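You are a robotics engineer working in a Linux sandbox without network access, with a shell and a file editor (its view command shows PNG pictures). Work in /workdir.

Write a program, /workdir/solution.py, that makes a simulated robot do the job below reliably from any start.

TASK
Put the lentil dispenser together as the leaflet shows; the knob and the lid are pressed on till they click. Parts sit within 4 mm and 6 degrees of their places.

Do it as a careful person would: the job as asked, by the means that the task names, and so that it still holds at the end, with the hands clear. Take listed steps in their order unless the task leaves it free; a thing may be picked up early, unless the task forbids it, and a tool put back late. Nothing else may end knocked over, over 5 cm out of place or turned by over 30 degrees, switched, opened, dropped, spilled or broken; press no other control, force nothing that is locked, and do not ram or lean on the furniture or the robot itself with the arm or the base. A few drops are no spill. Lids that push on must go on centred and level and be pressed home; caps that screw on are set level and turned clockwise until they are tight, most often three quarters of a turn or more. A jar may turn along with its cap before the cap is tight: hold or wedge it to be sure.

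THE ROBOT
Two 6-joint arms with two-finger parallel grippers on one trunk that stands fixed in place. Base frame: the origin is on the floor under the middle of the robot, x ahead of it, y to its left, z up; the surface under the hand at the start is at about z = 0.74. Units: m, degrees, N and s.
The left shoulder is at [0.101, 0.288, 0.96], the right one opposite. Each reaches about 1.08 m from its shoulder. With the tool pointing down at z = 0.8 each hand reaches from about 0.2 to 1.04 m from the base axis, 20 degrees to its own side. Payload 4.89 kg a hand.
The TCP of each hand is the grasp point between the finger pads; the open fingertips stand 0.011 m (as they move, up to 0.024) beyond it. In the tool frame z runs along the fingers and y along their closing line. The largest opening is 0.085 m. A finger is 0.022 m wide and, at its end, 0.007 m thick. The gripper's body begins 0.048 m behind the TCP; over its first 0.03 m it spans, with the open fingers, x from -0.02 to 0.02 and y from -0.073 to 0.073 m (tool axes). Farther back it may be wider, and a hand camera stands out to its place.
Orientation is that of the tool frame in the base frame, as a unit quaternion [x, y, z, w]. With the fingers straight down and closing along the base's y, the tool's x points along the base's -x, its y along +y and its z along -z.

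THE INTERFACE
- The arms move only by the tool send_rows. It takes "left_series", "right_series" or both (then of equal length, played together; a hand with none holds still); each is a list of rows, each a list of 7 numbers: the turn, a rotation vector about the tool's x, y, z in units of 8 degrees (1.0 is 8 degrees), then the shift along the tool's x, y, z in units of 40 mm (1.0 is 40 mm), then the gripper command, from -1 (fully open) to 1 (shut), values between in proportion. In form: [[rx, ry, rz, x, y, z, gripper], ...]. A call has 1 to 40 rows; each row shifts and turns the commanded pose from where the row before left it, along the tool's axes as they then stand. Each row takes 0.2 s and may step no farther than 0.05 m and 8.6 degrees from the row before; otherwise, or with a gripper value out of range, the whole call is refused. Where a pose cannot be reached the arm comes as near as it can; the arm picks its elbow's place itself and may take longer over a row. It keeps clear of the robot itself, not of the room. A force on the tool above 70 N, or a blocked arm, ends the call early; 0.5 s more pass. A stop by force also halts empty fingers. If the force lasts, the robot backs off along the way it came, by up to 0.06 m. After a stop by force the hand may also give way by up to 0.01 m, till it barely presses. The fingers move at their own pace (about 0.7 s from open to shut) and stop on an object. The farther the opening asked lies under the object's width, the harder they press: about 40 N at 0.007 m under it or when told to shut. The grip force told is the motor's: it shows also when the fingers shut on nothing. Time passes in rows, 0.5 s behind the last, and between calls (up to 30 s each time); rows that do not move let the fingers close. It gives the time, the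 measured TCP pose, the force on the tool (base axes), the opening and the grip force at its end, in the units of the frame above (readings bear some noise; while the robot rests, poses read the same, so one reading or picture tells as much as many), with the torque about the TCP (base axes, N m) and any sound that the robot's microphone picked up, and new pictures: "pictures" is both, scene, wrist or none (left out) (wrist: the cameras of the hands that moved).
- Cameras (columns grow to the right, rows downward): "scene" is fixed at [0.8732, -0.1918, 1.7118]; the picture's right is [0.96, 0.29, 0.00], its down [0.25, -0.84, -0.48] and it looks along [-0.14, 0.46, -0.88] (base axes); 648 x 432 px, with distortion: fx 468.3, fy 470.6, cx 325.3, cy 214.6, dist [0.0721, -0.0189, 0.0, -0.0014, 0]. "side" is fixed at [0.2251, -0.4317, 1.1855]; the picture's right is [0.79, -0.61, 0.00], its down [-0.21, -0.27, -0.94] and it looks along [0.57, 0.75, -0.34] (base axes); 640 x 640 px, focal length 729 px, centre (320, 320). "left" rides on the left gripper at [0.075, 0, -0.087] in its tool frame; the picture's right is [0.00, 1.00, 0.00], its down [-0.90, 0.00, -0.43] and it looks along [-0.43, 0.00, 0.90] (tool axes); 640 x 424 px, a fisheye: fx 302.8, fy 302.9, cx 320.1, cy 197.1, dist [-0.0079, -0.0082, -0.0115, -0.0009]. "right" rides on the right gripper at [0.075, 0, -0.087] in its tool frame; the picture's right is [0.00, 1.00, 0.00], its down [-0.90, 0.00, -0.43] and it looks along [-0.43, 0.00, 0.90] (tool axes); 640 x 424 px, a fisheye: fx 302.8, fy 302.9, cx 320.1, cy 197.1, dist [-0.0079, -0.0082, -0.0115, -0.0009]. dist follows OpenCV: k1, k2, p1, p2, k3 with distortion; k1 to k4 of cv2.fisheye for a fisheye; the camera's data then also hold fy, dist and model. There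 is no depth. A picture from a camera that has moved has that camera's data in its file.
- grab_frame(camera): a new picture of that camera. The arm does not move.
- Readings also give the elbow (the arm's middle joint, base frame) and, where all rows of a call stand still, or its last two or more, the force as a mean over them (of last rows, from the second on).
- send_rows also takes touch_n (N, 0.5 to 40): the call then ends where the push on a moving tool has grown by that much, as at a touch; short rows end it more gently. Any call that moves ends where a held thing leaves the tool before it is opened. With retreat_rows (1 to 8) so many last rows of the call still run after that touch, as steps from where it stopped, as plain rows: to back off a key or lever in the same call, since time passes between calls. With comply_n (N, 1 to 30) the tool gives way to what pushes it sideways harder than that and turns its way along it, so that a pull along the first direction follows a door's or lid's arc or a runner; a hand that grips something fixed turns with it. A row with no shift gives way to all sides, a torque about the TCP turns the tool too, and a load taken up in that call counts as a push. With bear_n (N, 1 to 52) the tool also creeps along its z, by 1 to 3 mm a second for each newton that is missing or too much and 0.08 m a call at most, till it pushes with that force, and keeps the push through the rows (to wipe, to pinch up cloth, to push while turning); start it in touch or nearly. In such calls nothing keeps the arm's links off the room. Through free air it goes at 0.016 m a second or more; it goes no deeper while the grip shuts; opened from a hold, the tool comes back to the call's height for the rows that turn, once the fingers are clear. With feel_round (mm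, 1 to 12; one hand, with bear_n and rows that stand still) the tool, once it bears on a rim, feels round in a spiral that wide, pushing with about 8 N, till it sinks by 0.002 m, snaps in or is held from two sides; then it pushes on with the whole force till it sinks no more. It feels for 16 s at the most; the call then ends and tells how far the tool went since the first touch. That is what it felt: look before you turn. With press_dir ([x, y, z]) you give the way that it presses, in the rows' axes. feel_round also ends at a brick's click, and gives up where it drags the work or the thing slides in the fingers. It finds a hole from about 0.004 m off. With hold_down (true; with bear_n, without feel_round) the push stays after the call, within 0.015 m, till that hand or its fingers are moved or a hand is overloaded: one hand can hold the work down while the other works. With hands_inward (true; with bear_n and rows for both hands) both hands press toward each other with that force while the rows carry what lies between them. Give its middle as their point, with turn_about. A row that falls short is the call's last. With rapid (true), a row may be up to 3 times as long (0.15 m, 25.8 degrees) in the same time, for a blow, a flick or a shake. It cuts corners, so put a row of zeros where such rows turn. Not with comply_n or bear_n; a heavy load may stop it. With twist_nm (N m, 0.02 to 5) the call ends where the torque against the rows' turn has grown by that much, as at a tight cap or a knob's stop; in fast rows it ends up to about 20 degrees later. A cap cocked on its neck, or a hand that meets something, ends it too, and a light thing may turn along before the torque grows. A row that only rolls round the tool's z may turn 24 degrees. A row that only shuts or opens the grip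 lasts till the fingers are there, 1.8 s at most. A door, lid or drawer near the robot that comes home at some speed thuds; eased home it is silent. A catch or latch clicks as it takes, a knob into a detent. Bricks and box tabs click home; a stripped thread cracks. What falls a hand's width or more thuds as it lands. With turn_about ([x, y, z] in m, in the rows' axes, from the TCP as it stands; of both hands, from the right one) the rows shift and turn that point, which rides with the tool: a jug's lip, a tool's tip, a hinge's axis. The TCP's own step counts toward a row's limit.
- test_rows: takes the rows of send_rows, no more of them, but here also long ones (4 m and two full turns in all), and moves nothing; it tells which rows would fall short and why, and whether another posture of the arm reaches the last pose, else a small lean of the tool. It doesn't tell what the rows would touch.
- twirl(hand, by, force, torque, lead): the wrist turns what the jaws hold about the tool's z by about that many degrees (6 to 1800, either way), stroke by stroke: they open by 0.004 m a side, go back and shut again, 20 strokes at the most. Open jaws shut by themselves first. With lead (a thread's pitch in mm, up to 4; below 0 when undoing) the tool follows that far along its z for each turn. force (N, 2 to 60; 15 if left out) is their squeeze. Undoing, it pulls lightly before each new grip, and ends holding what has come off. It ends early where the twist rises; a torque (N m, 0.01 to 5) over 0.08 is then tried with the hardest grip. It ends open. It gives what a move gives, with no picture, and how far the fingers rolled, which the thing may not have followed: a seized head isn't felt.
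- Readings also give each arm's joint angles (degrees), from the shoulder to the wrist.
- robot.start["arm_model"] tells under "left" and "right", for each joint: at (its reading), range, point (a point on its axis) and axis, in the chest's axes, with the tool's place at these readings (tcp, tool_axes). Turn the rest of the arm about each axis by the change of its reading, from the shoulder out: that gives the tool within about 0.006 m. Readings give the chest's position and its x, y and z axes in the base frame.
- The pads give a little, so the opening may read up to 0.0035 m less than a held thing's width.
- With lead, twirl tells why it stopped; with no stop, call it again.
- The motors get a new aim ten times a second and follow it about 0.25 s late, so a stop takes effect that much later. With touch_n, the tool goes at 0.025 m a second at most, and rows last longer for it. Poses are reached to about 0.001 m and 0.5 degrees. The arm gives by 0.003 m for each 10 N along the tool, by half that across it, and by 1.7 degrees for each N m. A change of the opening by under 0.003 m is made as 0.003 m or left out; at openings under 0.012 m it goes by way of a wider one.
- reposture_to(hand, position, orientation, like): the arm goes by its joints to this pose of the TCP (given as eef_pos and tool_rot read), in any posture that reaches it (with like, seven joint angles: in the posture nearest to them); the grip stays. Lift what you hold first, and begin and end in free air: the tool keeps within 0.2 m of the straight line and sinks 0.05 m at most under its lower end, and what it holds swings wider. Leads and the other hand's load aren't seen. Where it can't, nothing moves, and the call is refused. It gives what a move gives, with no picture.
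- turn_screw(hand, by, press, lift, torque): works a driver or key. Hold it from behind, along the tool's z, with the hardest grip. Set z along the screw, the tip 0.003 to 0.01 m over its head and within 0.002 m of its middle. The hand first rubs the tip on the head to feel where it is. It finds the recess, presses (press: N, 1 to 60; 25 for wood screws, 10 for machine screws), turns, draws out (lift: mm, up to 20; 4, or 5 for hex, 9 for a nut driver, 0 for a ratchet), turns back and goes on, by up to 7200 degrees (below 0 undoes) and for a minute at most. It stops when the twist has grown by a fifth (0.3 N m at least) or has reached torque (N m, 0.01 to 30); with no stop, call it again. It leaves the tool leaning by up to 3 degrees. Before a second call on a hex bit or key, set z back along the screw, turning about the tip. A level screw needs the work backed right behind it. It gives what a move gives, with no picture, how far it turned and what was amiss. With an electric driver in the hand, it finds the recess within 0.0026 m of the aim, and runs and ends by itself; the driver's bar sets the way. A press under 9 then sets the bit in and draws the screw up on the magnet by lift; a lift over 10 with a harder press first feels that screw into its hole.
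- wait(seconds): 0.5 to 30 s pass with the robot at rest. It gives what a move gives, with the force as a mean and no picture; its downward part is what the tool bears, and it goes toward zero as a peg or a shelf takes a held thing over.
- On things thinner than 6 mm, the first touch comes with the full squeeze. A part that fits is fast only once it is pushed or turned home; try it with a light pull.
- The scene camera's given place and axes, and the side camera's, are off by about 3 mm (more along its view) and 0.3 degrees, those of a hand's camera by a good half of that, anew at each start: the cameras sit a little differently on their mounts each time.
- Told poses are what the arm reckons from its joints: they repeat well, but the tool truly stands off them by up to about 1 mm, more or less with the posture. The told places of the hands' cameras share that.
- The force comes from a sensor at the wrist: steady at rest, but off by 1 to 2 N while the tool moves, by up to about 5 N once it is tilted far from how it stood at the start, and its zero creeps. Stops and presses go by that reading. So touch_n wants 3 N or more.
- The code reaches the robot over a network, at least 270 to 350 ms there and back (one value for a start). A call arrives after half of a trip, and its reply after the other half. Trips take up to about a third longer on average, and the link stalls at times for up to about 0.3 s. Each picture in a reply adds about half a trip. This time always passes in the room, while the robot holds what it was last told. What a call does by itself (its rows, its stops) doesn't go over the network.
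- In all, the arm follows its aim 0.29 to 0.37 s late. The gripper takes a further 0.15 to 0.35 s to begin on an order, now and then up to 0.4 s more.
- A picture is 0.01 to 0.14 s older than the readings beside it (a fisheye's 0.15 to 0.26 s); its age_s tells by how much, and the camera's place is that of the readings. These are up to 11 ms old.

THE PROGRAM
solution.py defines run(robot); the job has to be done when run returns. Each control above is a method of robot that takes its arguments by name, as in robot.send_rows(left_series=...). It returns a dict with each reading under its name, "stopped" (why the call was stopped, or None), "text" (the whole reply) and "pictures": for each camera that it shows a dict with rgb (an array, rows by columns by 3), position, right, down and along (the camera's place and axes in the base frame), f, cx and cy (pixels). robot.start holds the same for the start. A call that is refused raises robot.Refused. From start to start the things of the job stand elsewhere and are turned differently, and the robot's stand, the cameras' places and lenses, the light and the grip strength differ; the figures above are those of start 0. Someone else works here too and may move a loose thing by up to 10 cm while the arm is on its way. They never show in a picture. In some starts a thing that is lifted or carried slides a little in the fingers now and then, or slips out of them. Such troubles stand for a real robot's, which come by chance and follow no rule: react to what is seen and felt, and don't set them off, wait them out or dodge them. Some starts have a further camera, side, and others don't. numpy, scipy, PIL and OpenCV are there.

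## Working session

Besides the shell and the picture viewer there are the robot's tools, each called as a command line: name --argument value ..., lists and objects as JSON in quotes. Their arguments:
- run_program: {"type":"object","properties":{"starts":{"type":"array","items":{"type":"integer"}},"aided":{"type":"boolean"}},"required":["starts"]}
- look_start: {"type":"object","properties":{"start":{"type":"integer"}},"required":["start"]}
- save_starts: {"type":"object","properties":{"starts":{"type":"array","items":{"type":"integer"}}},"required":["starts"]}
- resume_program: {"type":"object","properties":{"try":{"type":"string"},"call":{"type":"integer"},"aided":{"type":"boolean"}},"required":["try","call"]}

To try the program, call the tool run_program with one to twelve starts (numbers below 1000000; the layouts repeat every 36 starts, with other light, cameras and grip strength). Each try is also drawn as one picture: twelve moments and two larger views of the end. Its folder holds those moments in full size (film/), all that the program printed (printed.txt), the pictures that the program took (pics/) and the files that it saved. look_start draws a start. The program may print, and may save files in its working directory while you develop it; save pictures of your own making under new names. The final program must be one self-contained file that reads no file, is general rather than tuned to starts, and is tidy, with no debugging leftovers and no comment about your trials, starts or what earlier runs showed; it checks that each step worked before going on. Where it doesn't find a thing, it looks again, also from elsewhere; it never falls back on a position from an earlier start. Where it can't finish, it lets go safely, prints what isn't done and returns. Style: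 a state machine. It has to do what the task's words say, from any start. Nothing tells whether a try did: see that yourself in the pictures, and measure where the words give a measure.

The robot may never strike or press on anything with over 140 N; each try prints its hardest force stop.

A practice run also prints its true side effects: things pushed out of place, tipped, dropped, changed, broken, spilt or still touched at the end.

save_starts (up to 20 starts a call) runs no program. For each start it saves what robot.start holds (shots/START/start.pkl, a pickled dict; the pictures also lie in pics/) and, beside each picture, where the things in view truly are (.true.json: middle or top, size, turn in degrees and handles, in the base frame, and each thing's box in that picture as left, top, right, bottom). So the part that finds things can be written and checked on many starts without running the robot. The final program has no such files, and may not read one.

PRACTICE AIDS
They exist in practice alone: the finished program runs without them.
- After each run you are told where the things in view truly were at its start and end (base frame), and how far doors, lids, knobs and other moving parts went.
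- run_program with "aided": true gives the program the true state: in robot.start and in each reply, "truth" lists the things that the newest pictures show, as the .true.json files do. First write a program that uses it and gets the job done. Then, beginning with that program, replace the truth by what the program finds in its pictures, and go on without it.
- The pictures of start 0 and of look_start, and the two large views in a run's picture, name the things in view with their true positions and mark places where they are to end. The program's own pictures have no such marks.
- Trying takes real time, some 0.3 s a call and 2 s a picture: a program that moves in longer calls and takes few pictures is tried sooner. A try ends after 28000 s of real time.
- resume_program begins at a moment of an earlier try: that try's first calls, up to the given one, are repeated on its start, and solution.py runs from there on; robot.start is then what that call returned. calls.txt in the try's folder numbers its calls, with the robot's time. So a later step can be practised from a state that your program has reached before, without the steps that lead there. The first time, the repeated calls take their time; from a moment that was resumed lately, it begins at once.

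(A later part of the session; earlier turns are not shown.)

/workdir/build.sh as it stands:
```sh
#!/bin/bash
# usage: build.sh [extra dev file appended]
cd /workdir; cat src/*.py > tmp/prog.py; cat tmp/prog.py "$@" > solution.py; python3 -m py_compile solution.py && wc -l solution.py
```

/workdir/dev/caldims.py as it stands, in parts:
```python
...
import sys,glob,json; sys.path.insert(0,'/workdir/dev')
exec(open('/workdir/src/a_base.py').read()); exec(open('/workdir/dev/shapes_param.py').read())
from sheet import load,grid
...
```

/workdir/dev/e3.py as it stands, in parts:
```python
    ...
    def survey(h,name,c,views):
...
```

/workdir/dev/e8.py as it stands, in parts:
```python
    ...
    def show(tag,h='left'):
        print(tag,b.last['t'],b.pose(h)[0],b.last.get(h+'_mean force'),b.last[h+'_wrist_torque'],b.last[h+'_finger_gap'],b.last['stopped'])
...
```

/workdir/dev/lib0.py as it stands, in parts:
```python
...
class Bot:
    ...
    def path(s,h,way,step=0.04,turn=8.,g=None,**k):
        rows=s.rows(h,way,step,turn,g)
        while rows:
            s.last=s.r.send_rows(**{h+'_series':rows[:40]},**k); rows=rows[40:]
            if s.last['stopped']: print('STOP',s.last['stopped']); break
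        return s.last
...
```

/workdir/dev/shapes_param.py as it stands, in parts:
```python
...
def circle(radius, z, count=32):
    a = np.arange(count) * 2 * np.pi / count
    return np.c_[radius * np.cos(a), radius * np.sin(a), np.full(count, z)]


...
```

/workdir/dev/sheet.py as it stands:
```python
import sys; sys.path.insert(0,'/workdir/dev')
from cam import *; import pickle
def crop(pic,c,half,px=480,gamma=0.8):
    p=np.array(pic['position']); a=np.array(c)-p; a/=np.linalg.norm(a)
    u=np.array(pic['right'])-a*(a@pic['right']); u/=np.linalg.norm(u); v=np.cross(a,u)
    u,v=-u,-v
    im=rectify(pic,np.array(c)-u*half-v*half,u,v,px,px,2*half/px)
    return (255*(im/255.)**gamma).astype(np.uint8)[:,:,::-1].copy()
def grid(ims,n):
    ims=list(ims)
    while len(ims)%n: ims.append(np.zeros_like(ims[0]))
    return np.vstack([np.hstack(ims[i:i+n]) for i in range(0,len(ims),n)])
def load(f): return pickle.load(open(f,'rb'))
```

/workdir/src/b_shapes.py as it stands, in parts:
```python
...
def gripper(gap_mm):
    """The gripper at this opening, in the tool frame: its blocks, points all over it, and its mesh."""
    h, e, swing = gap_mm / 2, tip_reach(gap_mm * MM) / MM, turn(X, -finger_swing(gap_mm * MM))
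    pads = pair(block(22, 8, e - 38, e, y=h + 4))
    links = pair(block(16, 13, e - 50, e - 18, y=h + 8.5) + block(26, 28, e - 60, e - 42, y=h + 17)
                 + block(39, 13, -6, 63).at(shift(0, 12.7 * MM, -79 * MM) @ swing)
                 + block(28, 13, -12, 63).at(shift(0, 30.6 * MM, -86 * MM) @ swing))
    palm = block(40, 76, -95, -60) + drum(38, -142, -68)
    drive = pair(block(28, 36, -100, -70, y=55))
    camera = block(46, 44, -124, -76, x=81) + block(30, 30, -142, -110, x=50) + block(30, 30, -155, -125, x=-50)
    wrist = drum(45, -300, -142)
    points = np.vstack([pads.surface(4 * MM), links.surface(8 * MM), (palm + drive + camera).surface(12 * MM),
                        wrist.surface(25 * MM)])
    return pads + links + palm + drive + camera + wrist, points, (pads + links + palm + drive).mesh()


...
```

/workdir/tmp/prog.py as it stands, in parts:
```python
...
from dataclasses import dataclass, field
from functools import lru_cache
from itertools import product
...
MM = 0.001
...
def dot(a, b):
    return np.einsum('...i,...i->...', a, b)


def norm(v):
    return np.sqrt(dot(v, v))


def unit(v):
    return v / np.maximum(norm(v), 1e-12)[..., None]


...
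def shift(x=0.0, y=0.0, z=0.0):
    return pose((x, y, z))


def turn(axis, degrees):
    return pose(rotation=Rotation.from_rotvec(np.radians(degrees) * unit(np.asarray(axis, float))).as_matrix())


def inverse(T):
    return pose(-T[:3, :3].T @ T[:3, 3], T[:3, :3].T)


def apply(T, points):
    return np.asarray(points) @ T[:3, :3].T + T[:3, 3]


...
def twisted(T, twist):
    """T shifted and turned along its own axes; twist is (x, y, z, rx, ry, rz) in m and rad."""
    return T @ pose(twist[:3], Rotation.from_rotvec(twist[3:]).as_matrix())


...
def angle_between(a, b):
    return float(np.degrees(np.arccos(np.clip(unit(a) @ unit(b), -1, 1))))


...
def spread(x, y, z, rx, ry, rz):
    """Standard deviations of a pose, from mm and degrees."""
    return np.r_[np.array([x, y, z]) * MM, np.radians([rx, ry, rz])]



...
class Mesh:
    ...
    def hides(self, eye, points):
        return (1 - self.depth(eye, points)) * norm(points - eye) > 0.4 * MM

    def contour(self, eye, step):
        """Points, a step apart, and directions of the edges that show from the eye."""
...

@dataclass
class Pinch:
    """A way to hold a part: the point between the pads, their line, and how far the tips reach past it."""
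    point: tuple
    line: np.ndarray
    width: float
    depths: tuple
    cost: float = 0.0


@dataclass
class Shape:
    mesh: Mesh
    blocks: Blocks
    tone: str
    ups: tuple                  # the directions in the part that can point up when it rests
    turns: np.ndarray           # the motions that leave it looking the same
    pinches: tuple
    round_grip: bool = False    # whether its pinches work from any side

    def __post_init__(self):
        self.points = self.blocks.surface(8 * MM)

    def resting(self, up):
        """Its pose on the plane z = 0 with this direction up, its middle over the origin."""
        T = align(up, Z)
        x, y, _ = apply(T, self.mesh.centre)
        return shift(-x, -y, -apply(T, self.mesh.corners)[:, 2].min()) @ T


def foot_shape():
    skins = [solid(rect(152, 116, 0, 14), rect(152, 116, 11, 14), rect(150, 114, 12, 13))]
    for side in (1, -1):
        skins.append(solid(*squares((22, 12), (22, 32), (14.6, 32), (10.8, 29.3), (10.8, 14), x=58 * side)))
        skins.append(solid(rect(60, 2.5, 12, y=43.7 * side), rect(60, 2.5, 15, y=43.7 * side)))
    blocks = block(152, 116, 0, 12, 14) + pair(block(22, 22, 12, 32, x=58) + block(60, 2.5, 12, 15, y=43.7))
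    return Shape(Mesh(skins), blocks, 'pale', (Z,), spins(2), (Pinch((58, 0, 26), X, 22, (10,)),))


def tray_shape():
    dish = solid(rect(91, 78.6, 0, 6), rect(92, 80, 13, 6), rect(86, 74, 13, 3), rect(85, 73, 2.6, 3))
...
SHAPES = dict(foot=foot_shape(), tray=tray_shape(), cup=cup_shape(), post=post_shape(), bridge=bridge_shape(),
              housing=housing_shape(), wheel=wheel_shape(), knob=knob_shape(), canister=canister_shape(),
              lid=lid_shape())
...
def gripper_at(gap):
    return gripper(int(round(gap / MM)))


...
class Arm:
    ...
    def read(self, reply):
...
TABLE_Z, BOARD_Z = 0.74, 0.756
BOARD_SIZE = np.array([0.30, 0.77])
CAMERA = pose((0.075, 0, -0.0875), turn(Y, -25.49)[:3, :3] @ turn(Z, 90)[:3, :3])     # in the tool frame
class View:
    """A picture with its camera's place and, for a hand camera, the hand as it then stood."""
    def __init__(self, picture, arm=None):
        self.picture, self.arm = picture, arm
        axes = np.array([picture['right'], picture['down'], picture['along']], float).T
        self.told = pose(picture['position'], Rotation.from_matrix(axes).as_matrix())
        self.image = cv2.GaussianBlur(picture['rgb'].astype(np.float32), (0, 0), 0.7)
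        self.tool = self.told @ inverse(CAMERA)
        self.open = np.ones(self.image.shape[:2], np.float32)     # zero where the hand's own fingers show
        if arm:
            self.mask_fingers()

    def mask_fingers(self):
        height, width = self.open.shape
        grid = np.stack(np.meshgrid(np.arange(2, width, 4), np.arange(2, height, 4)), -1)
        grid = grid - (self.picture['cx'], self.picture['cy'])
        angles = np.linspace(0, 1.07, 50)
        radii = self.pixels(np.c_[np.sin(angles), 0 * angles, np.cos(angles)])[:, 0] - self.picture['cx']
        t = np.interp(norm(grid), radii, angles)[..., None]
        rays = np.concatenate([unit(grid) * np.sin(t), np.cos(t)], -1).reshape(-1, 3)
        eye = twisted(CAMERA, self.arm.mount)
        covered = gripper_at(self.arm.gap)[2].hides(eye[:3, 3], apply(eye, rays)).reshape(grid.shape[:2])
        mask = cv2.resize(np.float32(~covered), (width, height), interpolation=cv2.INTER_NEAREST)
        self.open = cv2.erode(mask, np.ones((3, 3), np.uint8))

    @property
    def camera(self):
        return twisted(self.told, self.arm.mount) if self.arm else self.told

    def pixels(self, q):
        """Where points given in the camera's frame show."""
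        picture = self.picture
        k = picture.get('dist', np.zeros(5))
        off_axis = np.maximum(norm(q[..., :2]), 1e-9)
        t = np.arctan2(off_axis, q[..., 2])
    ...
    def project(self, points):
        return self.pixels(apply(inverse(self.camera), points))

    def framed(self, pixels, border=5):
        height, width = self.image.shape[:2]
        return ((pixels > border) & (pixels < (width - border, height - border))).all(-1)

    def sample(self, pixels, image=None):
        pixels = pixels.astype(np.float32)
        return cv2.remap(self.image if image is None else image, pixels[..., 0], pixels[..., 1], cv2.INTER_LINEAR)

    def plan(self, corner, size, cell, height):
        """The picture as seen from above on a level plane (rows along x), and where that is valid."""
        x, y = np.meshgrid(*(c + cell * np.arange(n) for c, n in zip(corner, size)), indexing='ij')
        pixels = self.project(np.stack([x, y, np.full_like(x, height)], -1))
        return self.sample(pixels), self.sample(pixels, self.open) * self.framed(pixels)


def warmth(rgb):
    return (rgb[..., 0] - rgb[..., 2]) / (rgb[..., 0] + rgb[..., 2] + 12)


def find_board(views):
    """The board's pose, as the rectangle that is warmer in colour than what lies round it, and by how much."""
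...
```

View /workdir/tmp/a.png

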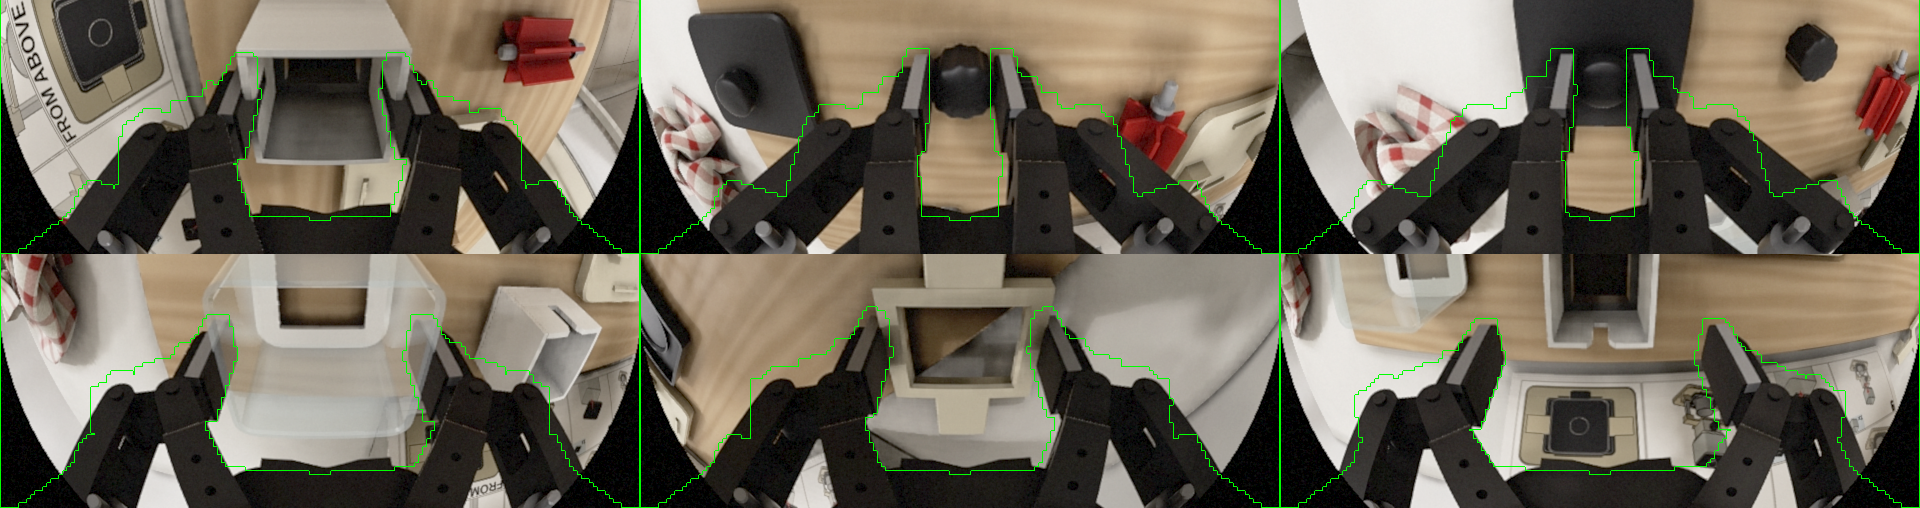

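```bash
cd /workdir; sed -i 's/palm = block(40, 76, -95, -60) + drum(38, -142, -68)/palm = block(40, 76, -95, -55) + drum(38, -142, -65)/' src/b_shapes.py; ./build.sh dev/g1.py
```

```text
729 solution.py
```

run_program --starts '[0,15,17,26]' --aided true

```text
start 0: the program ran to its end; ended at 37 s after 19 calls; force stops 0; side effects: none; picture: runs/013_start0/film.png
truly, at the start (base frame, m): dispenser foot middle [0.718, 0.304, 0.772], turned 87.0 degrees; spill tray middle [0.839, 0.48, 0.762], turned -90.0 degrees; catch cup middle [0.939, 0.582, 0.77], turned 113.0 degrees; post middle [0.699, 0.455, 0.798], turned -90.0 degrees; post middle [0.699, 0.515, 0.798], turned -90.0 degrees; bridge middle [0.855, 0.714, 0.759], turned -13.0 degrees; wheel housing middle [0.894, 0.176, 0.787], turned 110.0 degrees; paddle wheel middle [0.713, 0.185, 0.775], turned -90.0 degrees; canister middle [0.898, 0.011, 0.794], turned 58.0 degrees; turning knob middle [0.648, 0.092, 0.766], turned -94.0 degrees; canister lid middle [0.745, -0.038, 0.769], turned 175.0 degrees; checked napkin middle [0.82, -0.192, 0.761], its own corners [[0.827, -0.147, 0.741], [0.717, -0.17, 0.742], [0.845, -0.2, 0.78], [0.909, -0.246, 0.741]], 27% lying open; dispenser board middle [0.774, 0.32, 0.758], turned -90.0 degrees
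truly, at the end (base frame, m): dispenser foot middle [0.718, 0.304, 0.772], turned 87.0 degrees; spill tray middle [0.839, 0.48, 0.762], turned -90.0 degrees; catch cup middle [0.939, 0.582, 0.77], turned 113.0 degrees; post middle [0.699, 0.455, 0.798], turned -90.0 degrees; post middle [0.699, 0.515, 0.798], turned -90.0 degrees; bridge middle [0.855, 0.714, 0.759], turned -13.0 degrees; wheel housing middle [0.894, 0.176, 0.787], turned 110.0 degrees; paddle wheel middle [0.713, 0.185, 0.775], turned -90.0 degrees; canister middle [0.898, 0.011, 0.794], turned 58.0 degrees; turning knob middle [0.648, 0.092, 0.766], turned -94.0 degrees; canister lid middle [0.745, -0.038, 0.769], turned 175.0 degrees; dispenser board middle [0.774, 0.32, 0.758], turned -90.0 degrees; dispenser leaflet middle [1.039, 0.32, 0.873], turned -90.0 degrees; checked napkin middle [0.82, -0.192, 0.761], its own corners [[0.827, -0.147, 0.741], [0.717, -0.17, 0.742], [0.845, -0.2, 0.78], [0.909, -0.246, 0.741]], 27% lying open

start 15: the program ran to its end; ended at 37 s after 19 calls; force stops 0; side effects: none; picture: runs/013_start15/film.png
truly, at the start (base frame, m): dispenser foot middle [0.785, 0.346, 0.772], turned -3.0 degrees; spill tray middle [0.839, 0.48, 0.762], turned -90.0 degrees; catch cup middle [0.73, 0.648, 0.777], turned -40.0 degrees; post middle [0.699, 0.455, 0.798], turned -90.0 degrees; post middle [0.699, 0.515, 0.798], turned -90.0 degrees; bridge middle [0.893, 0.701, 0.759], turned -156.0 degrees; wheel housing middle [0.98, -0.02, 0.768], turned -161.0 degrees; paddle wheel middle [0.713, 0.185, 0.775], turned -90.0 degrees; canister middle [0.801, 0.071, 0.794], turned 95.0 degrees; turning knob middle [0.887, 0.078, 0.766], turned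 88.0 degrees; canister lid middle [0.696, 0.03, 0.769], turned -73.0 degrees; checked napkin middle [0.82, -0.192, 0.761], its own corners [[0.827, -0.147, 0.741], [0.717, -0.17, 0.742], [0.845, -0.2, 0.78], [0.909, -0.246, 0.741]], 27% lying open
truly, at the end (base frame, m): dispenser foot middle [0.785, 0.346, 0.772], turned -3.0 degrees; spill tray middle [0.839, 0.48, 0.762], turned -90.0 degrees; catch cup middle [0.73, 0.648, 0.777], turned -40.0 degrees; post middle [0.699, 0.455, 0.798], turned -90.0 degrees; post middle [0.699, 0.515, 0.798], turned -90.0 degrees; bridge middle [0.893, 0.701, 0.759], turned -156.0 degrees; wheel housing middle [0.98, -0.02, 0.768], turned -161.0 degrees; paddle wheel middle [0.713, 0.185, 0.775], turned -90.0 degrees; canister middle [0.801, 0.071, 0.794], turned 95.0 degrees; turning knob middle [0.887, 0.078, 0.766], turned 88.0 degrees; canister lid middle [0.696, 0.03, 0.769], turned -73.0 degrees; dispenser board middle [0.774, 0.32, 0.758], turned -90.0 degrees; dispenser leaflet middle [1.039, 0.32, 0.873], turned -90.0 degrees; checked napkin middle [0.82, -0.192, 0.761], its own corners [[0.827, -0.147, 0.741], [0.717, -0.17, 0.742], [0.845, -0.2, 0.78], [0.909, -0.246, 0.741]], 27% lying open

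start 17: the program ran to its end; ended at 38 s after 19 calls; force stops 0; side effects: none; picture: runs/013_start17/film.png
truly, at the start (base frame, m): dispenser foot middle [0.85, 0.341, 0.772], turned 2.0 degrees; spill tray middle [0.889, 0.48, 0.762], turned -90.0 degrees; catch cup middle [0.754, 0.626, 0.777], turned 150.0 degrees; post middle [0.749, 0.455, 0.798], turned -90.0 degrees; post middle [0.749, 0.515, 0.798], turned -90.0 degrees; bridge middle [0.916, 0.655, 0.766], turned -13.0 degrees; wheel housing middle [0.863, 0.154, 0.787], turned -144.0 degrees; paddle wheel middle [0.763, 0.185, 0.775], turned -90.0 degrees; canister middle [0.941, 0.021, 0.794], turned -10.0 degrees; turning knob middle [0.719, -0.126, 0.75], turned 39.0 degrees; canister lid middle [0.816, -0.021, 0.769], turned -80.0 degrees; dispenser board middle [0.824, 0.32, 0.758], turned -90.0 degrees
truly, at the end (base frame, m): dispenser foot middle [0.85, 0.341, 0.772], turned 2.0 degrees; spill tray middle [0.889, 0.48, 0.762], turned -90.0 degrees; catch cup middle [0.754, 0.626, 0.777], turned 150.0 degrees; post middle [0.749, 0.455, 0.798], turned -90.0 degrees; post middle [0.749, 0.515, 0.798], turned -90.0 degrees; bridge middle [0.916, 0.655, 0.766], turned -13.0 degrees; wheel housing middle [0.863, 0.154, 0.787], turned -144.0 degrees; paddle wheel middle [0.763, 0.185, 0.775], turned -90.0 degrees; canister middle [0.941, 0.021, 0.794], turned -10.0 degrees; turning knob middle [0.719, -0.126, 0.75], turned 39.0 degrees; canister lid middle [0.816, -0.021, 0.769], turned -80.0 degrees; dispenser board middle [0.824, 0.32, 0.758], turned -90.0 degrees; dispenser leaflet middle [1.1, 0.314, 0.873], turned -89.0 degrees

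start 26: the program ran to its end; ended at 40 s after 19 calls; force stops 0; side effects: none; picture: runs/013_start26/film.png
truly, at the start (base frame, m): dispenser foot middle [0.774, 0.32, 0.772], turned -90.0 degrees; spill tray middle [0.839, 0.48, 0.762], turned -90.0 degrees; catch cup middle [0.757, 0.689, 0.777], turned -109.0 degrees; post middle [0.699, 0.455, 0.798], turned -90.0 degrees; post middle [0.699, 0.515, 0.798], turned -90.0 degrees; bridge middle [0.813, 0.593, 0.766], turned -178.0 degrees; wheel housing middle [0.661, 0.306, 0.787], turned -173.0 degrees; paddle wheel middle [0.713, 0.185, 0.775], turned -90.0 degrees; canister middle [0.902, 0.005, 0.794], turned -93.0 degrees; turning knob middle [0.746, 0.089, 0.766], turned -160.0 degrees; canister lid middle [0.672, -0.074, 0.766], turned -89.0 degrees; door middle [0.2, 0.972, 0.999], turned to 0.0 degrees (shut 0.0, open 100.0); door lever middle [0.489, 0.972, 1.021], turned to -0.0 degrees (shut 0.0, open 40.0)
truly, at the end (base frame, m): dispenser foot middle [0.774, 0.32, 0.772], turned -90.0 degrees; spill tray middle [0.839, 0.48, 0.762], turned -90.0 degrees; catch cup middle [0.757, 0.689, 0.777], turned -109.0 degrees; post middle [0.699, 0.455, 0.798], turned -90.0 degrees; post middle [0.699, 0.515, 0.798], turned -90.0 degrees; bridge middle [0.813, 0.593, 0.766], turned -178.0 degrees; wheel housing middle [0.661, 0.306, 0.787], turned -173.0 degrees; paddle wheel middle [0.713, 0.185, 0.775], turned -90.0 degrees; canister middle [0.902, 0.005, 0.794], turned -93.0 degrees; turning knob middle [0.746, 0.089, 0.766], turned -160.0 degrees; canister lid middle [0.672, -0.074, 0.766], turned -89.0 degrees; dispenser board middle [0.774, 0.32, 0.758], turned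 -90.0 degrees; dispenser leaflet middle [1.039, 0.32, 0.873], turned -90.0 degrees; checked napkin middle [0.82, -0.192, 0.761], its own corners [[0.827, -0.147, 0.741], [0.717, -0.17, 0.742], [0.845, -0.2, 0.78], [0.909, -0.246, 0.741]], 27% lying open
truly, parts that move: door turns from 0 (shut) to 100 (open) degrees: 0 at the start, 0 to 0 on the way, 0 at the end; door lever turns from 0 (shut) to 40 (open) degrees: -0 at the start, -0 to -0 on the way, -0 at the end
```

```bash
cd /workdir; cat > tmp/t2.py <<'E'
import sys,pickle,glob; sys.path[:0]=['/workdir/tmp','/workdir/dev']
from sheet import *
d=load(sorted(glob.glob('runs/*start15/survey.pkl'))[-1]); print(np.array(d['log']))
cv2.imwrite('tmp/a.png',grid([v['pic']['rgb'][:,:,::-1] for v in d['views']],3))
E
python3 tmp/t2.py
```

```text
[[ 0.5  0.3  0.4  1.4 -2.4 -1.6]
 [ 0.1  0.2  0.3  0.3 -2.  -2.6]
 [-0.5 -0.5  0.3 -0.7 -5.6  2. ]
 [-0.2 -0.5 -1.3 -2.   0.  -2. ]
 [ 0.3  0.4  0.2  2.4  3.2 -2. ]
 [ 0.8  0.3  0.2  1.8 -2.2 -2.3]
 [-0.1 -0.5 -0.3  3.3  2.3 -0.9]
 [ 0.1  0.2  0.1  2.3 -3.3 -0.9]
 [-0.7  0.2 -0.5  2.   0.  -2. ]
 [ 0.2 -0.4  0.3  1.1  1.6  5.3]]
```

View /workdir/tmp/a.png

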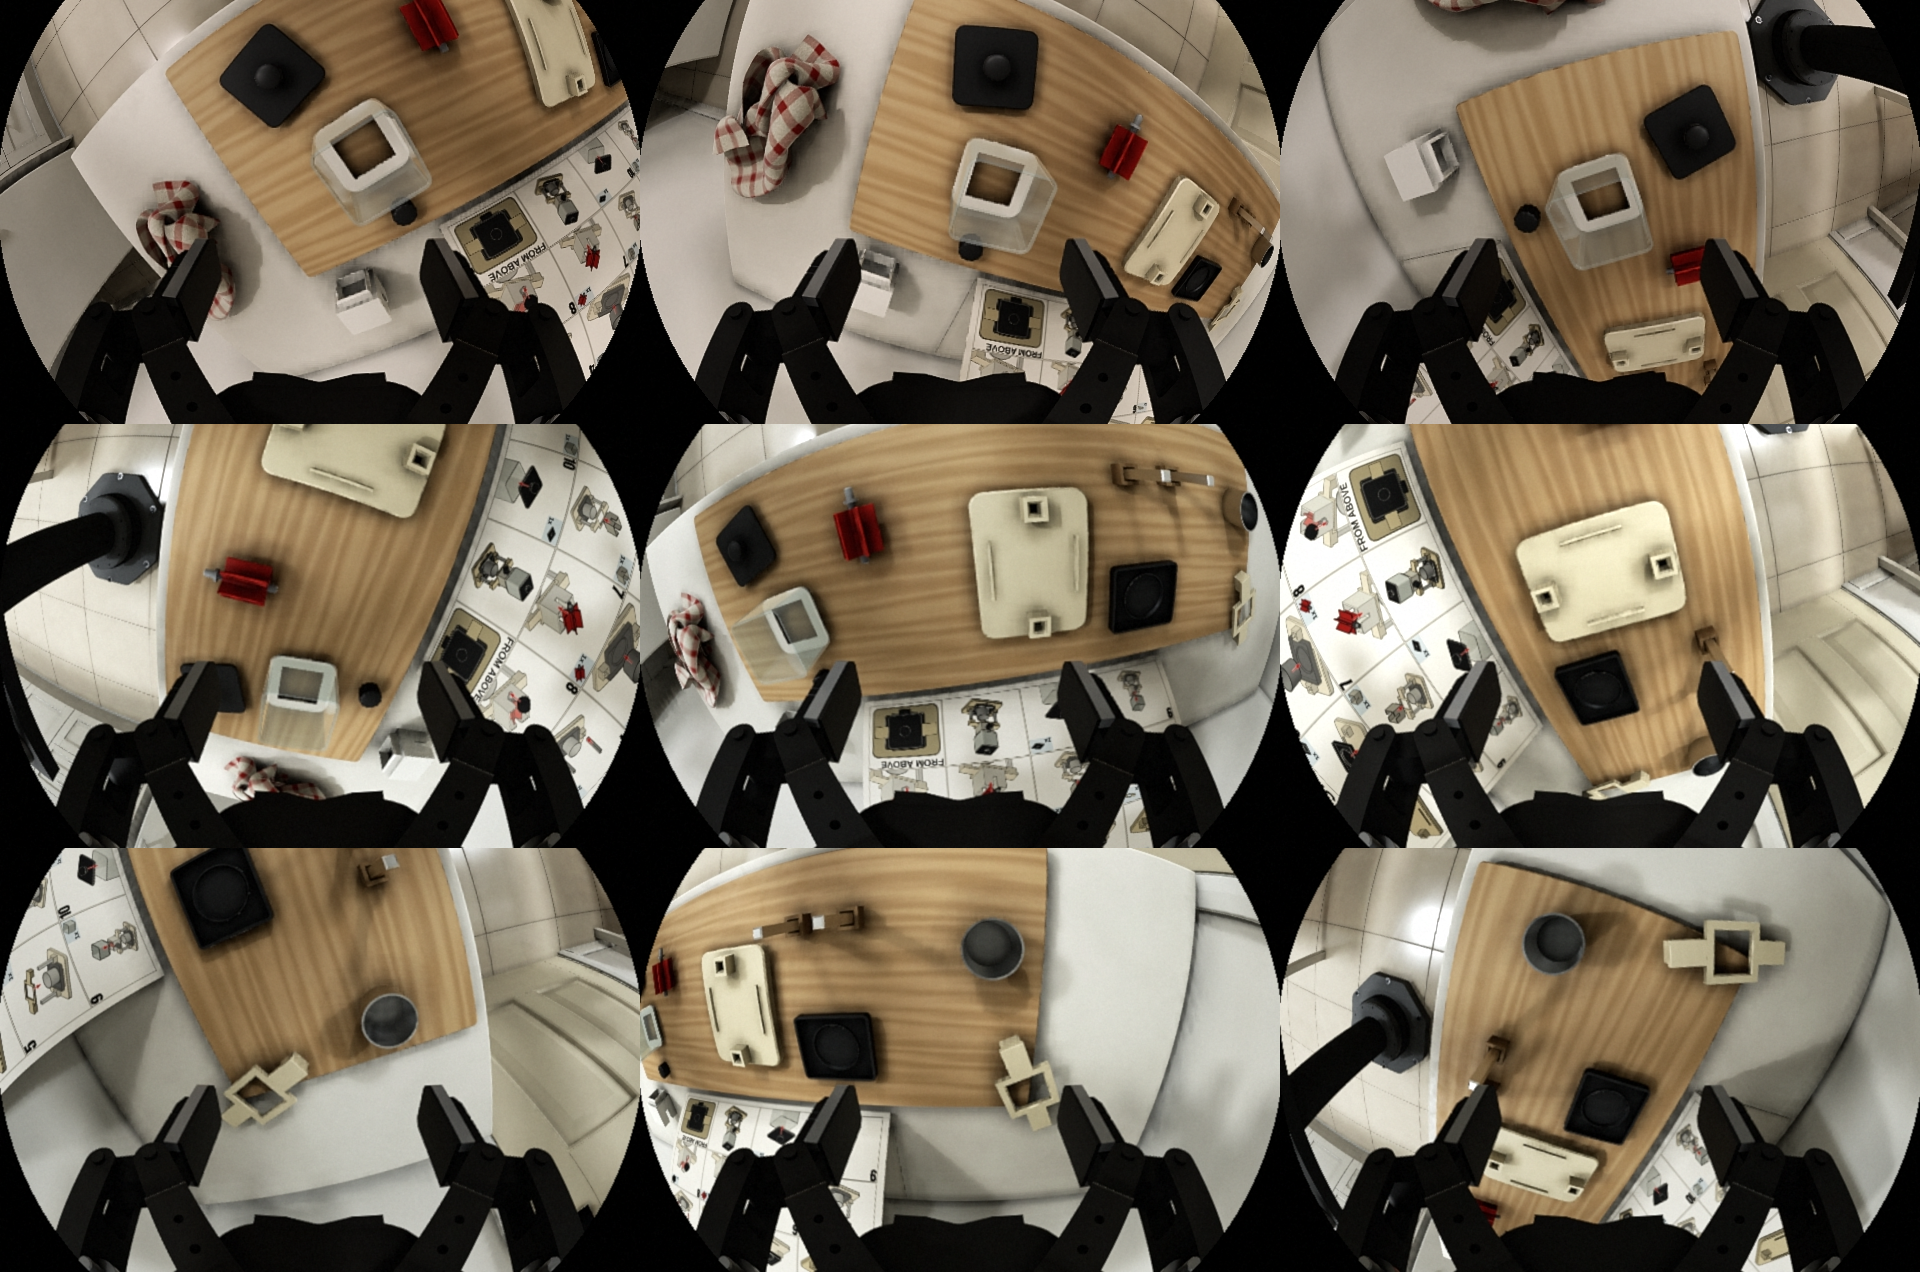

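```bash
cd /workdir; python3 - <<'E'
import sys,glob; sys.path[:0]=['dev']
from sheet import load
for f in sorted(glob.glob('runs/*/survey.pkl')):
    d=load(f)
    print([t for v in d['views'] for t in v['truth'] if 'leaf' in t['name']][0])
E
python3 - <<'E'
s=open('/workdir/src/d_vision.py').read()
s=s.replace('''        self.open = np.ones(self.image.shape[:2], np.float32)     # zero where the hand's own fingers show
        if arm:
            self.mask_fingers()

    def mask_fingers(self):''','''        self.fingers = gripper_at(arm.gap)[2] if arm else None
        self.floor = 0.25 * float(np.percentile(self.image[::4, ::4], 75))      # contrast is judged above this
''')
a=s.index("        height, width = self.open.shape"); b=s.index("    @property\n    def camera")
s=s[:a]+"\n"+s[b:]
s=s.replace('''    def plan(self, corner''','''    def rays(self, step):
        """The directions, in the frame of a hand's camera, of every step-th pixel."""
        height, width = self.image.shape[:2]
        middle = (self.picture['cx'], self.picture['cy'])
        grid = np.stack(np.meshgrid(np.arange(step // 2, width, step), np.arange(step // 2, height, step)), -1) - middle
        angles = np.linspace(0, 1.07, 200)
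        radii = self.pixels(np.c_[np.sin(angles), 0 * angles, np.cos(angles)])[:, 0] - middle[0]
        t = np.interp(norm(grid), radii, angles)[..., None]
        return np.concatenate([unit(grid) * np.sin(t), np.cos(t)], -1)

    @cached_property
    def open(self):
        """A mask that is zero where the hand's own fingers show."""
        if self.arm is None:
            return np.ones(self.image.shape[:2], np.float32)
        rays, eye = self.rays(4), twisted(CAMERA, self.arm.mount)
        covered = self.fingers.hides(eye[:3, 3], apply(eye, rays.reshape(-1, 3))).reshape(rays.shape[:2])
        mask = cv2.resize(np.float32(~covered), self.image.shape[1::-1], interpolation=cv2.INTER_NEAREST)
        return cv2.erode(mask, np.ones((15, 15), np.uint8))

    def plan(self, corner''')
s+='''

@dataclass
class Trace:
    """Points on the edges of a shape that should show in a view, in the shape's frame."""
    view: View
    points: np.ndarray
    directions: np.ndarray
    inward: np.ndarray          # +1 or -1 on the outline, by the side that the shape is on; else 0
    trust: np.ndarray           # how surely an edge shows there
    share: float                # of all its edges that face the camera, how much is in sight


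class Fit:
    """The pose of a shape, pulled onto the edges that some views show.

    slop is how far it may be off, along and about the axes of frame; others are the things that may hide it.
    """

    def __init__(self, shape, guess, slop, views, others=(), frame=None):
        self.shape, self.slop, self.views, self.others = shape, slop, views, others
        self.frame = pose(apply(guess, shape.mesh.centre)) if frame is None else frame
        self.local = inverse(self.frame) @ guess
        self.twist = np.zeros(6)
        self.retrace()

    @property
    def pose(self):
        return twisted(self.frame, self.twist) @ self.local

    def retrace(self):
        self.traces = [trace for trace in map(self.trace, self.views) if trace]

    def trace(self, view):
        T, mesh, eye = self.pose, self.shape.mesh, view.camera[:3, 3]
        own_eye = apply(inverse(T), eye)
        pixel = norm(own_eye - mesh.centre) / view.picture['f']
        if not view.framed(view.project(apply(T, mesh.corners))).any():
            return None
        points, directions = mesh.contour(own_eye, max(3 * pixel, mesh.radius / 25))
        across = np.cross(unit(points - own_eye), directions)
        world = apply(T, points)
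        shown = facing = norm(across) > 0.3
        shown = shown & view.framed(view.project(world), 8)
        covers = [(other.shape.mesh, other.pose) for other in self.others] + [(view.fingers, view.tool)]
        for cover, place in covers:
            to_cover, to_own = apply(place, cover.centre) - eye, apply(T, mesh.centre) - eye
            apart = np.radians(angle_between(to_cover, to_own))
            if apart < 1.2 * (cover.radius / norm(to_cover) + mesh.radius / norm(to_own)):
                shown[shown] = ~cover.hides(apply(inverse(place), eye), apply(inverse(place), world[shown]))
        if shown.sum() < 12:
            return None
        points, across = points[shown], unit(across[shown])
        sides = [mesh.depth(own_eye, points + side * 1.5 * pixel * across) < 9 for side in (1, -1)]
        inward = sides[0].astype(int) - sides[1]
        trust = np.where(inward != 0, 1.0, (sides[0] & sides[1]) * (0.0 if self.shape.tone == 'dark' else 0.4))
        return Trace(view, points, directions[shown], inward, trust, shown.sum() / facing.sum())

    def measure(self, trace, radius):
        """How far off, in pixels, the nearest fitting edge lies at each point, and how plain it is.

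        Also gives the points, and how many pixels each goes across its edge for a shift along x, y and z.
        """
        view, T = trace.view, self.pose
        points, along = apply(T, trace.points), trace.directions @ T[:3, :3].T
        across = unit(np.cross(points - view.camera[:3, 3], along))
        pixels, ahead, aside = view.project(np.stack([points, points + 1e-5 * along, points + 1e-5 * across]))
        tangent = unit(ahead - pixels)
        normal = tangent[:, ::-1] * (1, -1)
        gain = dot(aside - pixels, normal) / 1e-5
        normal *= np.sign(gain)[:, None]
        steps = 0.5 * np.arange(-int(2 * radius) - 3, int(2 * radius) + 4)
        comb = pixels[:, None] + steps[:, None] * normal[:, None]
        strands = [view.sample(comb + k * tangent[:, None]) for k in (-1.5, 0, 1.5)]
        profile = sum(strands) / 3
        rise = (profile[:, 4:] - profile[:, :-4])
        level = profile[:, 2:-2].mean(2) + view.floor
        strength = norm(rise) / level
        lengthwise = norm(strands[2] - strands[0])[:, 2:-2] / level
        if self.shape.tone == 'dark':
            strength = strength * (rise.sum(2) * trace.inward[:, None] <= 0)
        before, here, after = strength[:, :-2], strength[:, 1:-1], strength[:, 2:]
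        plain = np.clip((here - 0.8 * lengthwise[:, 1:-1]) / 0.16, 0, 1.5) * ((here >= before) & (here > after))
        at = np.arange(len(points)), (plain * np.exp(-1.2 * (steps[3:-3] / radius) ** 2)).argmax(1)
        peak = 0.5 * (before - after)[at] / np.minimum((before - 2 * here + after)[at], -1e-6)
        offset = steps[3:-3][at[1]] + 0.5 * np.clip(peak, -0.5, 0.5)
        return offset, np.minimum(plain[at], 1), points, across * np.abs(gain)[:, None]

    def equations(self, radius):
        """For each view, the weighted rows that tie the edges' offsets to this pose and to the camera's."""
        frame = twisted(self.frame, self.twist)
        for trace in self.traces:
            offset, plain, points, gain = self.measure(trace, radius)
            weight = np.sqrt(plain * (0.15 + trace.trust)) / (1 + (offset / (0.3 * radius + 0.2)) ** 2)
            rows = [np.c_[gain @ F[:3, :3], np.cross(points - F[:3, 3], gain) @ F[:3, :3]]
                    for F in (frame, trace.view.camera)]
            yield trace.view.arm, rows[0] * weight[:, None], -rows[1] * weight[:, None], offset * weight

    def refine(self, radii=(5, 4, 3, 2.5, 2, 2, 1.5)):
        for count, radius in enumerate(radii):
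            matrix, pull = np.diag(self.slop ** -2), -self.twist / self.slop ** 2
            for _, rows, _, offsets in self.equations(radius):
                matrix, pull = matrix + rows.T @ rows, pull + rows.T @ offsets
            self.twist = self.twist + np.linalg.solve(matrix, pull)
            if count == len(radii) // 2:
                self.retrace()
        return self

    def score(self):
        """The share of the edges in sight that the pictures bear out."""
        found, expected = 0.0, 6.0
        for trace in self.traces:
            offset, plain, _, _ = self.measure(trace, 2)
            found += trace.trust @ (plain * np.exp(-0.5 * (offset / 1.1) ** 4))
            expected += trace.trust.sum()
        return found / expected


MOUNT_SLOP = spread(2, 2, 2, 0.2, 0.2, 0.2)


def calibrate(fits, arms, radii=(4, 3, 3, 2.5, 2, 2)):
    """Refines the fits together with the places of the hand cameras on their mounts."""
    for radius in radii:
        slop = np.concatenate([fit.slop for fit in fits] + [MOUNT_SLOP] * len(arms))
        state = np.concatenate([fit.twist for fit in fits] + [arm.mount for arm in arms])
        matrix, pull = np.diag(slop ** -2), -state / slop ** 2
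        for k, fit in enumerate(fits):
            for arm, own, camera, offsets in fit.equations(radius):
                index = np.r_[6 * k + np.arange(6), 6 * (len(fits) + arms.index(arm)) + np.arange(6)]
                rows = np.c_[own, camera]
                matrix[np.ix_(index, index)] += rows.T @ rows
                pull[index] += rows.T @ offsets
        state = (state + np.linalg.solve(matrix, pull)).reshape(-1, 6)
        for fit, twist in zip(fits, state):
            fit.twist = twist
        for arm, twist in zip(arms, state[len(fits):]):
            arm.mount = twist


BINS = 8                        # directions of edges
TONES = ('dark', 'red', 'pale')


def features(view, board):
    """For each pixel: how plainly a level edge of each heading runs there, how well it has each tone, and 1."""
    image = view.image
    gx, gy = (cv2.Sobel(image, -1, *order) / 4 for order in ((1, 0), (0, 1)))
    xx, yy, xy = dot(gx, gx), dot(gy, gy), dot(gx, gy)
    slant = 0.5 * np.arctan2(2 * xy, xx - yy)[..., None]
    strength = np.sqrt(np.hypot(2 * xy, xx - yy)) / (image.mean(2) + view.floor)
    rays = view.rays(1) @ view.camera[:3, :3].T
    tangent = np.cos(slant) * np.gradient(rays, axis=0) - np.sin(slant) * np.gradient(rays, axis=1)
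    plane = np.cross(rays, tangent)
    course = np.arctan2(plane[..., 0], -plane[..., 1])
    plain = np.clip((strength - 0.05) / 0.2, 0, 1)
    layers = [cv2.dilate(np.float32(plain * np.cos(course - np.pi * k / BINS) ** 12), np.ones((3, 3), np.uint8))
              for k in range(BINS)]
    layers = [cv2.GaussianBlur(layer - 0.5 * sum(layers) / BINS, (0, 0), 1.0) for layer in layers]
    rgb, valid = view.plan(board[:2, 3] - BOARD_SIZE / 2, (30, 77), 0.01, BOARD_Z)
    wood = rgb[valid > 0] if (valid > 0).sum() > 50 else image.reshape(-1, 3)
    red, green, blue = np.moveaxis(image / np.median(wood[warmth(wood) >= np.median(warmth(wood))], axis=0), -1, 0)
    tones = ((0.5 - red) / 0.2, (red - 1.6 * green) / 0.12, (blue - 1.15) / 0.3)
    return np.float32(np.dstack([*layers, *np.clip(tones, 0, 1), 1 + 0 * red]) * view.open[..., None])


class Chart:
    """What some views agree on, level by level above the table: the ground on which parts are searched for."""
    CELL, LEVEL = 2.5 * MM, 4 * MM

    def __init__(self, views, board):
        self.maps = [(view, features(view, board)) for view in views]
        self.corner, self.size = board[:2, 3] - (0.27, 0.6), (270, 500)
        self.levels = {}

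    def level(self, index):
        if index not in self.levels:
            x, y = np.meshgrid(*(c + self.CELL * (5 * np.arange(n // 5) + 2) for c, n in zip(self.corner, self.size)),
                               indexing='ij')
            points = np.stack([x, y, np.full_like(x, TABLE_Z + self.LEVEL * index)], -1)
            total = 0
            for view, layers in self.maps:
                pixels, reach = view.project(points), norm(points - view.camera[:3, 3])
                inside = cv2.erode(np.float32(view.framed(pixels)), np.ones((3, 3), np.uint8))
                pixels, weight = (cv2.resize(np.float32(a), self.size[::-1]) for a in (pixels, inside * (0.3 / reach) ** 4))
                total = total + view.sample(pixels, layers) * weight[..., None]
            self.levels[index] = np.ascontiguousarray(np.moveaxis(total[..., :-1] / (total[..., -1:] + 0.25), -1, 0))
        return self.levels[index]

    def marks(self, shape, T):
        """The marks that a shape in the pose T leaves on the chart: points, their layers and their weights."""
        mesh = shape.mesh
        eye = apply(inverse(T), apply(T, mesh.centre) + 2 * Z)
        points, directions = mesh.contour(eye, mesh.radius / 7)
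        directions = directions @ T[:3, :3].T
        level = np.abs(directions[:, 2]) < 0.7
        if shape.tone == 'dark':
            across = unit(np.cross(points - eye, directions @ T[:3, :3])) * 4 * MM
            level &= np.maximum(mesh.depth(eye, points + across), mesh.depth(eye, points - across)) > 9
        points, courses = apply(T, points[level]), np.arctan2(directions[level, 1], directions[level, 0])
        spots = apply(T, mesh.centre) + mesh.radius * np.array(list(product(*[np.linspace(-0.8, 0.8, 8)] * 2, [0])))
        depth = mesh.depth(eye, apply(inverse(T), spots))
        top = apply(T, eye)
        spots = (top + (spots - top) * depth[:, None])[depth < 9]
        return points, courses, spots if shape.tone in TONES + ('clear',) else spots[:0]

    def search(self, shape, rest, region, lean=np.eye(4), count=3):
        """The best (score, pose) of a shape that rests so, turned any way and then leant, in a region (low, high)."""
        points, courses, spots = self.marks(shape, rest)
        tone = BINS + TONES.index(shape.tone if shape.tone in TONES else 'pale')
        turns = rest @ shape.turns @ inverse(rest)
        period = 360 / sum(turns[:, 2, 2] > 0.999)
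        step = np.degrees(4 * MM / norm(points[:, :2]).max())
        yaws = [0.0] if period < 20 else np.arange(0, period, period / np.ceil(period / step))
        margin = int(shape.mesh.radius / self.CELL) + 12
        low, high = (np.clip(((edge - self.corner) / self.CELL).astype(int), margin, np.array(self.size) - margin)
                     for edge in region)
        if (high <= low).any():
            return []
        best, poses = np.full(high - low, -1, np.float32), []
        which = np.zeros(high - low, int)
        for yaw in yaws:
            T = lean @ turn(Z, yaw) @ pose(rotation=np.eye(3))
            T = shift(z=rest[2, 3] * 0) @ T
            poses.append(T @ rest)
            layers = np.round((courses + np.radians(yaw)) / np.pi * BINS).astype(int) % BINS
            score = self.gather(apply(T, points), layers, low, high)
            if len(spots):
                score = score * (0.3 + 0.7 * self.gather(apply(T, spots), np.full(len(spots), tone), low, high))
            which[score > best] = len(poses) - 1
            best = np.maximum(best, score)
        found = []
        for _ in range(count):
            i, j = np.unravel_index(best.argmax(), best.shape)
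            found.append((float(best[i, j]), shift(*(self.corner + self.CELL * (low + (i, j)))) @ poses[which[i, j]]))
            best[max(0, i - 6):i + 7, max(0, j - 6):j + 7] = -1
        return found

    def gather(self, points, layers, low, high):
        total = np.zeros(high - low, np.float32)
        cells = np.round(points[:, :2] / self.CELL).astype(int)
        levels = np.round((points[:, 2] - TABLE_Z) / self.LEVEL).astype(int)
        for (i, j), level, layer in zip(cells, levels, layers):
            total += self.level(level)[layer, low[0] + i:high[0] + i, low[1] + j:high[1] + j]
        return total / len(points)
'''
s=s.replace("""            T = lean @ turn(Z, yaw) @ pose(rotation=np.eye(3))
            T = shift(z=rest[2, 3] * 0) @ T
""","""            T = lean @ turn(Z, yaw)
            T = shift(z=height - apply(T @ rest, shape.mesh.corners)[:, 2].min()) @ T
""").replace("def search(self, shape, rest, region, lean=np.eye(4), count=3):","def search(self, shape, rest, height, region, lean=np.eye(4), count=3):")
open('/workdir/src/d_vision.py','w').write(s)
s=open('/workdir/src/a_base.py').read()
s=s.replace("from functools import lru_cache","from functools import cached_property, lru_cache")
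open('/workdir/src/a_base.py','w').write(s)
E
./build.sh dev/g1.py
cat > dev/data.py <<'E'
import sys,pickle,glob,time; sys.path[:0]=['/workdir/tmp','/workdir/dev']
from prog import *
from sheet import load,grid
NAMES={'dispenser foot':'foot','spill tray':'tray','catch cup':'cup','post':'post','bridge':'bridge','wheel housing':'housing','paddle wheel':'wheel','turning knob':'knob','canister':'canister','canister lid':'lid'}
class Rb: pass
def survey(f):
    d=load(f); r=Rb(); r.start=d['start']; A={s:Arm(r,s) for s in('left','right')}
    B,sc=find_board([View(p,A.get(k)) for k,p in r.start['pictures'].items()])
    V=[View(v['pic'],A[v['side']]) for v in d['views']]
    T={(t['name'],tuple(t['centre'])):t for v in d['views'] for t in v['truth']}
    return r,list(A.values()),B,V,list(T.values())
def draw(fit,view,px=300,g=.7):
    tr=fit.trace(view)
    if tr is None: return np.zeros((px,px,3),np.uint8)
    off,plain,P,_=fit.measure(tr,2); uv=view.project(P)
    lo=uv.min(0)-10;hi=uv.max(0)+10;s=px/(hi-lo).max()
    im=cv2.warpAffine(view.picture['rgb'],np.array([[s,0,-lo[0]*s],[0,s,-lo[1]*s]]),(px,px),flags=cv2.INTER_CUBIC)
    im=(255*(im/255.)**g).astype(np.uint8)[:,:,::-1].copy()
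    for u,o,p,t in zip((uv-lo)*s,off,plain,tr.trust):
        good=p*np.exp(-.5*(o/1.1)**4)>.5
        cv2.circle(im,(int(u[0]*8),int(u[1]*8)),9 if t>.5 else 5,(0,255,0) if good else (0,0,255) if t>0 else (255,128,0),-1,cv2.LINE_AA,3)
    return im
E
cat > tmp/t3.py <<'E'
import sys; sys.path[:0]=['/workdir/dev']
from data import *
for f in sorted(glob.glob('/workdir/runs/*/survey.pkl'))[:2]:
    r,arms,B,V,T=survey(f); t0=time.time(); ch=Chart(V,B); print(f,time.time()-t0)
    for k,sh in SHAPES.items():
        t0=time.time()
        c=ch.search(sh,sh.resting(sh.ups[0]),BOARD_Z,(B[:2,3]-BOARD_SIZE/2,B[:2,3]+BOARD_SIZE/2)); t1=time.time()
        out=[]
        for sc,P in c:
            ft=Fit(sh,P,spread(4,4,4,5,5,6),V).refine()
            p=apply(ft.pose,sh.mesh.centre); e=min(norm(p-t['centre']) for t in T if NAMES.get(t['name'])==k)
            out.append(f'{sc:.2f}/{ft.score():.2f}/{e*1000:.1f}')
        print(k,out,round(t1-t0,2),round(time.time()-t1,2))
E
python3 tmp/t3.py
```

```text
{'name': 'dispenser leaflet', 'centre': [1.039, 0.32, 0.873], 'size': [0.42, 0.193, 0.265], 'yaw': -90.0, 'tilt': 0, 'foot_top_z': [0.74, 1.005]}
{'name': 'dispenser leaflet', 'centre': [1.039, 0.32, 0.873], 'size': [0.42, 0.193, 0.265], 'yaw': -90.0, 'tilt': 0, 'foot_top_z': [0.74, 1.005]}
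{'name': 'dispenser leaflet', 'centre': [1.1, 0.314, 0.873], 'size': [0.42, 0.193, 0.265], 'yaw': -89.0, 'tilt': 0, 'foot_top_z': [0.74, 1.005]}
{'name': 'dispenser leaflet', 'centre': [1.039, 0.32, 0.873], 'size': [0.42, 0.193, 0.265], 'yaw': -90.0, 'tilt': 0, 'foot_top_z': [0.74, 1.005]}
981 solution.py
/workdir/runs/013_start0/survey.pkl 2.4434473514556885
foot ['0.53/0.39/1.9', '0.28/0.27/15.6', '0.28/0.27/18.5'] 0.33 0.29
tray ['0.57/0.55/2.6', '0.46/0.16/526.5', '0.40/0.35/16.1'] 0.12 0.28
cup ['0.25/0.23/433.8', '0.23/0.20/464.0', '0.23/0.20/585.5'] 0.08 0.16
post ['0.50/0.43/2.9', '0.48/0.47/2.0', '0.43/0.14/112.2'] 0.05 0.1
bridge ['0.29/0.23/708.0', '0.20/0.24/458.5', '0.19/0.23/439.9'] 0.16 0.18
housing ['0.33/0.29/4.4', '0.30/0.22/180.9', '0.30/0.20/174.5'] 0.46 0.24
wheel ['0.48/0.46/2.8', '0.41/0.36/15.3', '0.28/0.25/20.6'] 0.18 0.19
knob ['0.35/0.12/166.8', '0.29/0.47/3.9', '0.23/0.27/166.5'] 0.0 0.1
canister ['0.38/0.51/4.4', '0.34/0.38/160.8', '0.29/0.26/167.3'] 0.22 0.29
lid ['0.68/0.66/5.6', '0.50/0.43/516.4', '0.49/0.42/537.5'] 0.02 0.17
/workdir/runs/013_start15/survey.pkl 2.5660603046417236
foot ['0.59/0.61/1.6', '0.29/0.31/17.7', '0.29/0.32/16.1'] 0.37 0.32
tray ['0.64/0.60/1.8', '0.48/0.27/471.8', '0.45/0.53/12.6'] 0.14 0.29
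cup ['0.56/0.53/2.8', '0.23/0.20/453.7', '0.23/0.22/582.0'] 0.1 0.16
post ['0.52/0.47/0.5', '0.49/0.50/1.4', '0.38/0.15/122.0'] 0.09 0.1
bridge ['0.39/0.33/5.0', '0.27/0.27/637.8', '0.18/0.22/420.5'] 0.18 0.25
housing ['0.32/0.19/203.5', '0.30/0.20/722.2', '0.29/0.19/333.3'] 0.34 0.19
wheel ['0.55/0.64/1.7', '0.39/0.37/18.1', '0.27/0.28/17.3'] 0.16 0.19
knob ['0.45/0.70/3.1', '0.38/0.07/199.5', '0.19/0.26/432.1'] 0.0 0.11
canister ['0.53/0.49/1.8', '0.29/0.45/417.6', '0.27/0.42/401.7'] 0.15 0.29
lid ['0.67/0.72/3.2', '0.53/0.47/482.4', '0.53/0.46/462.8'] 0.02 0.16
```

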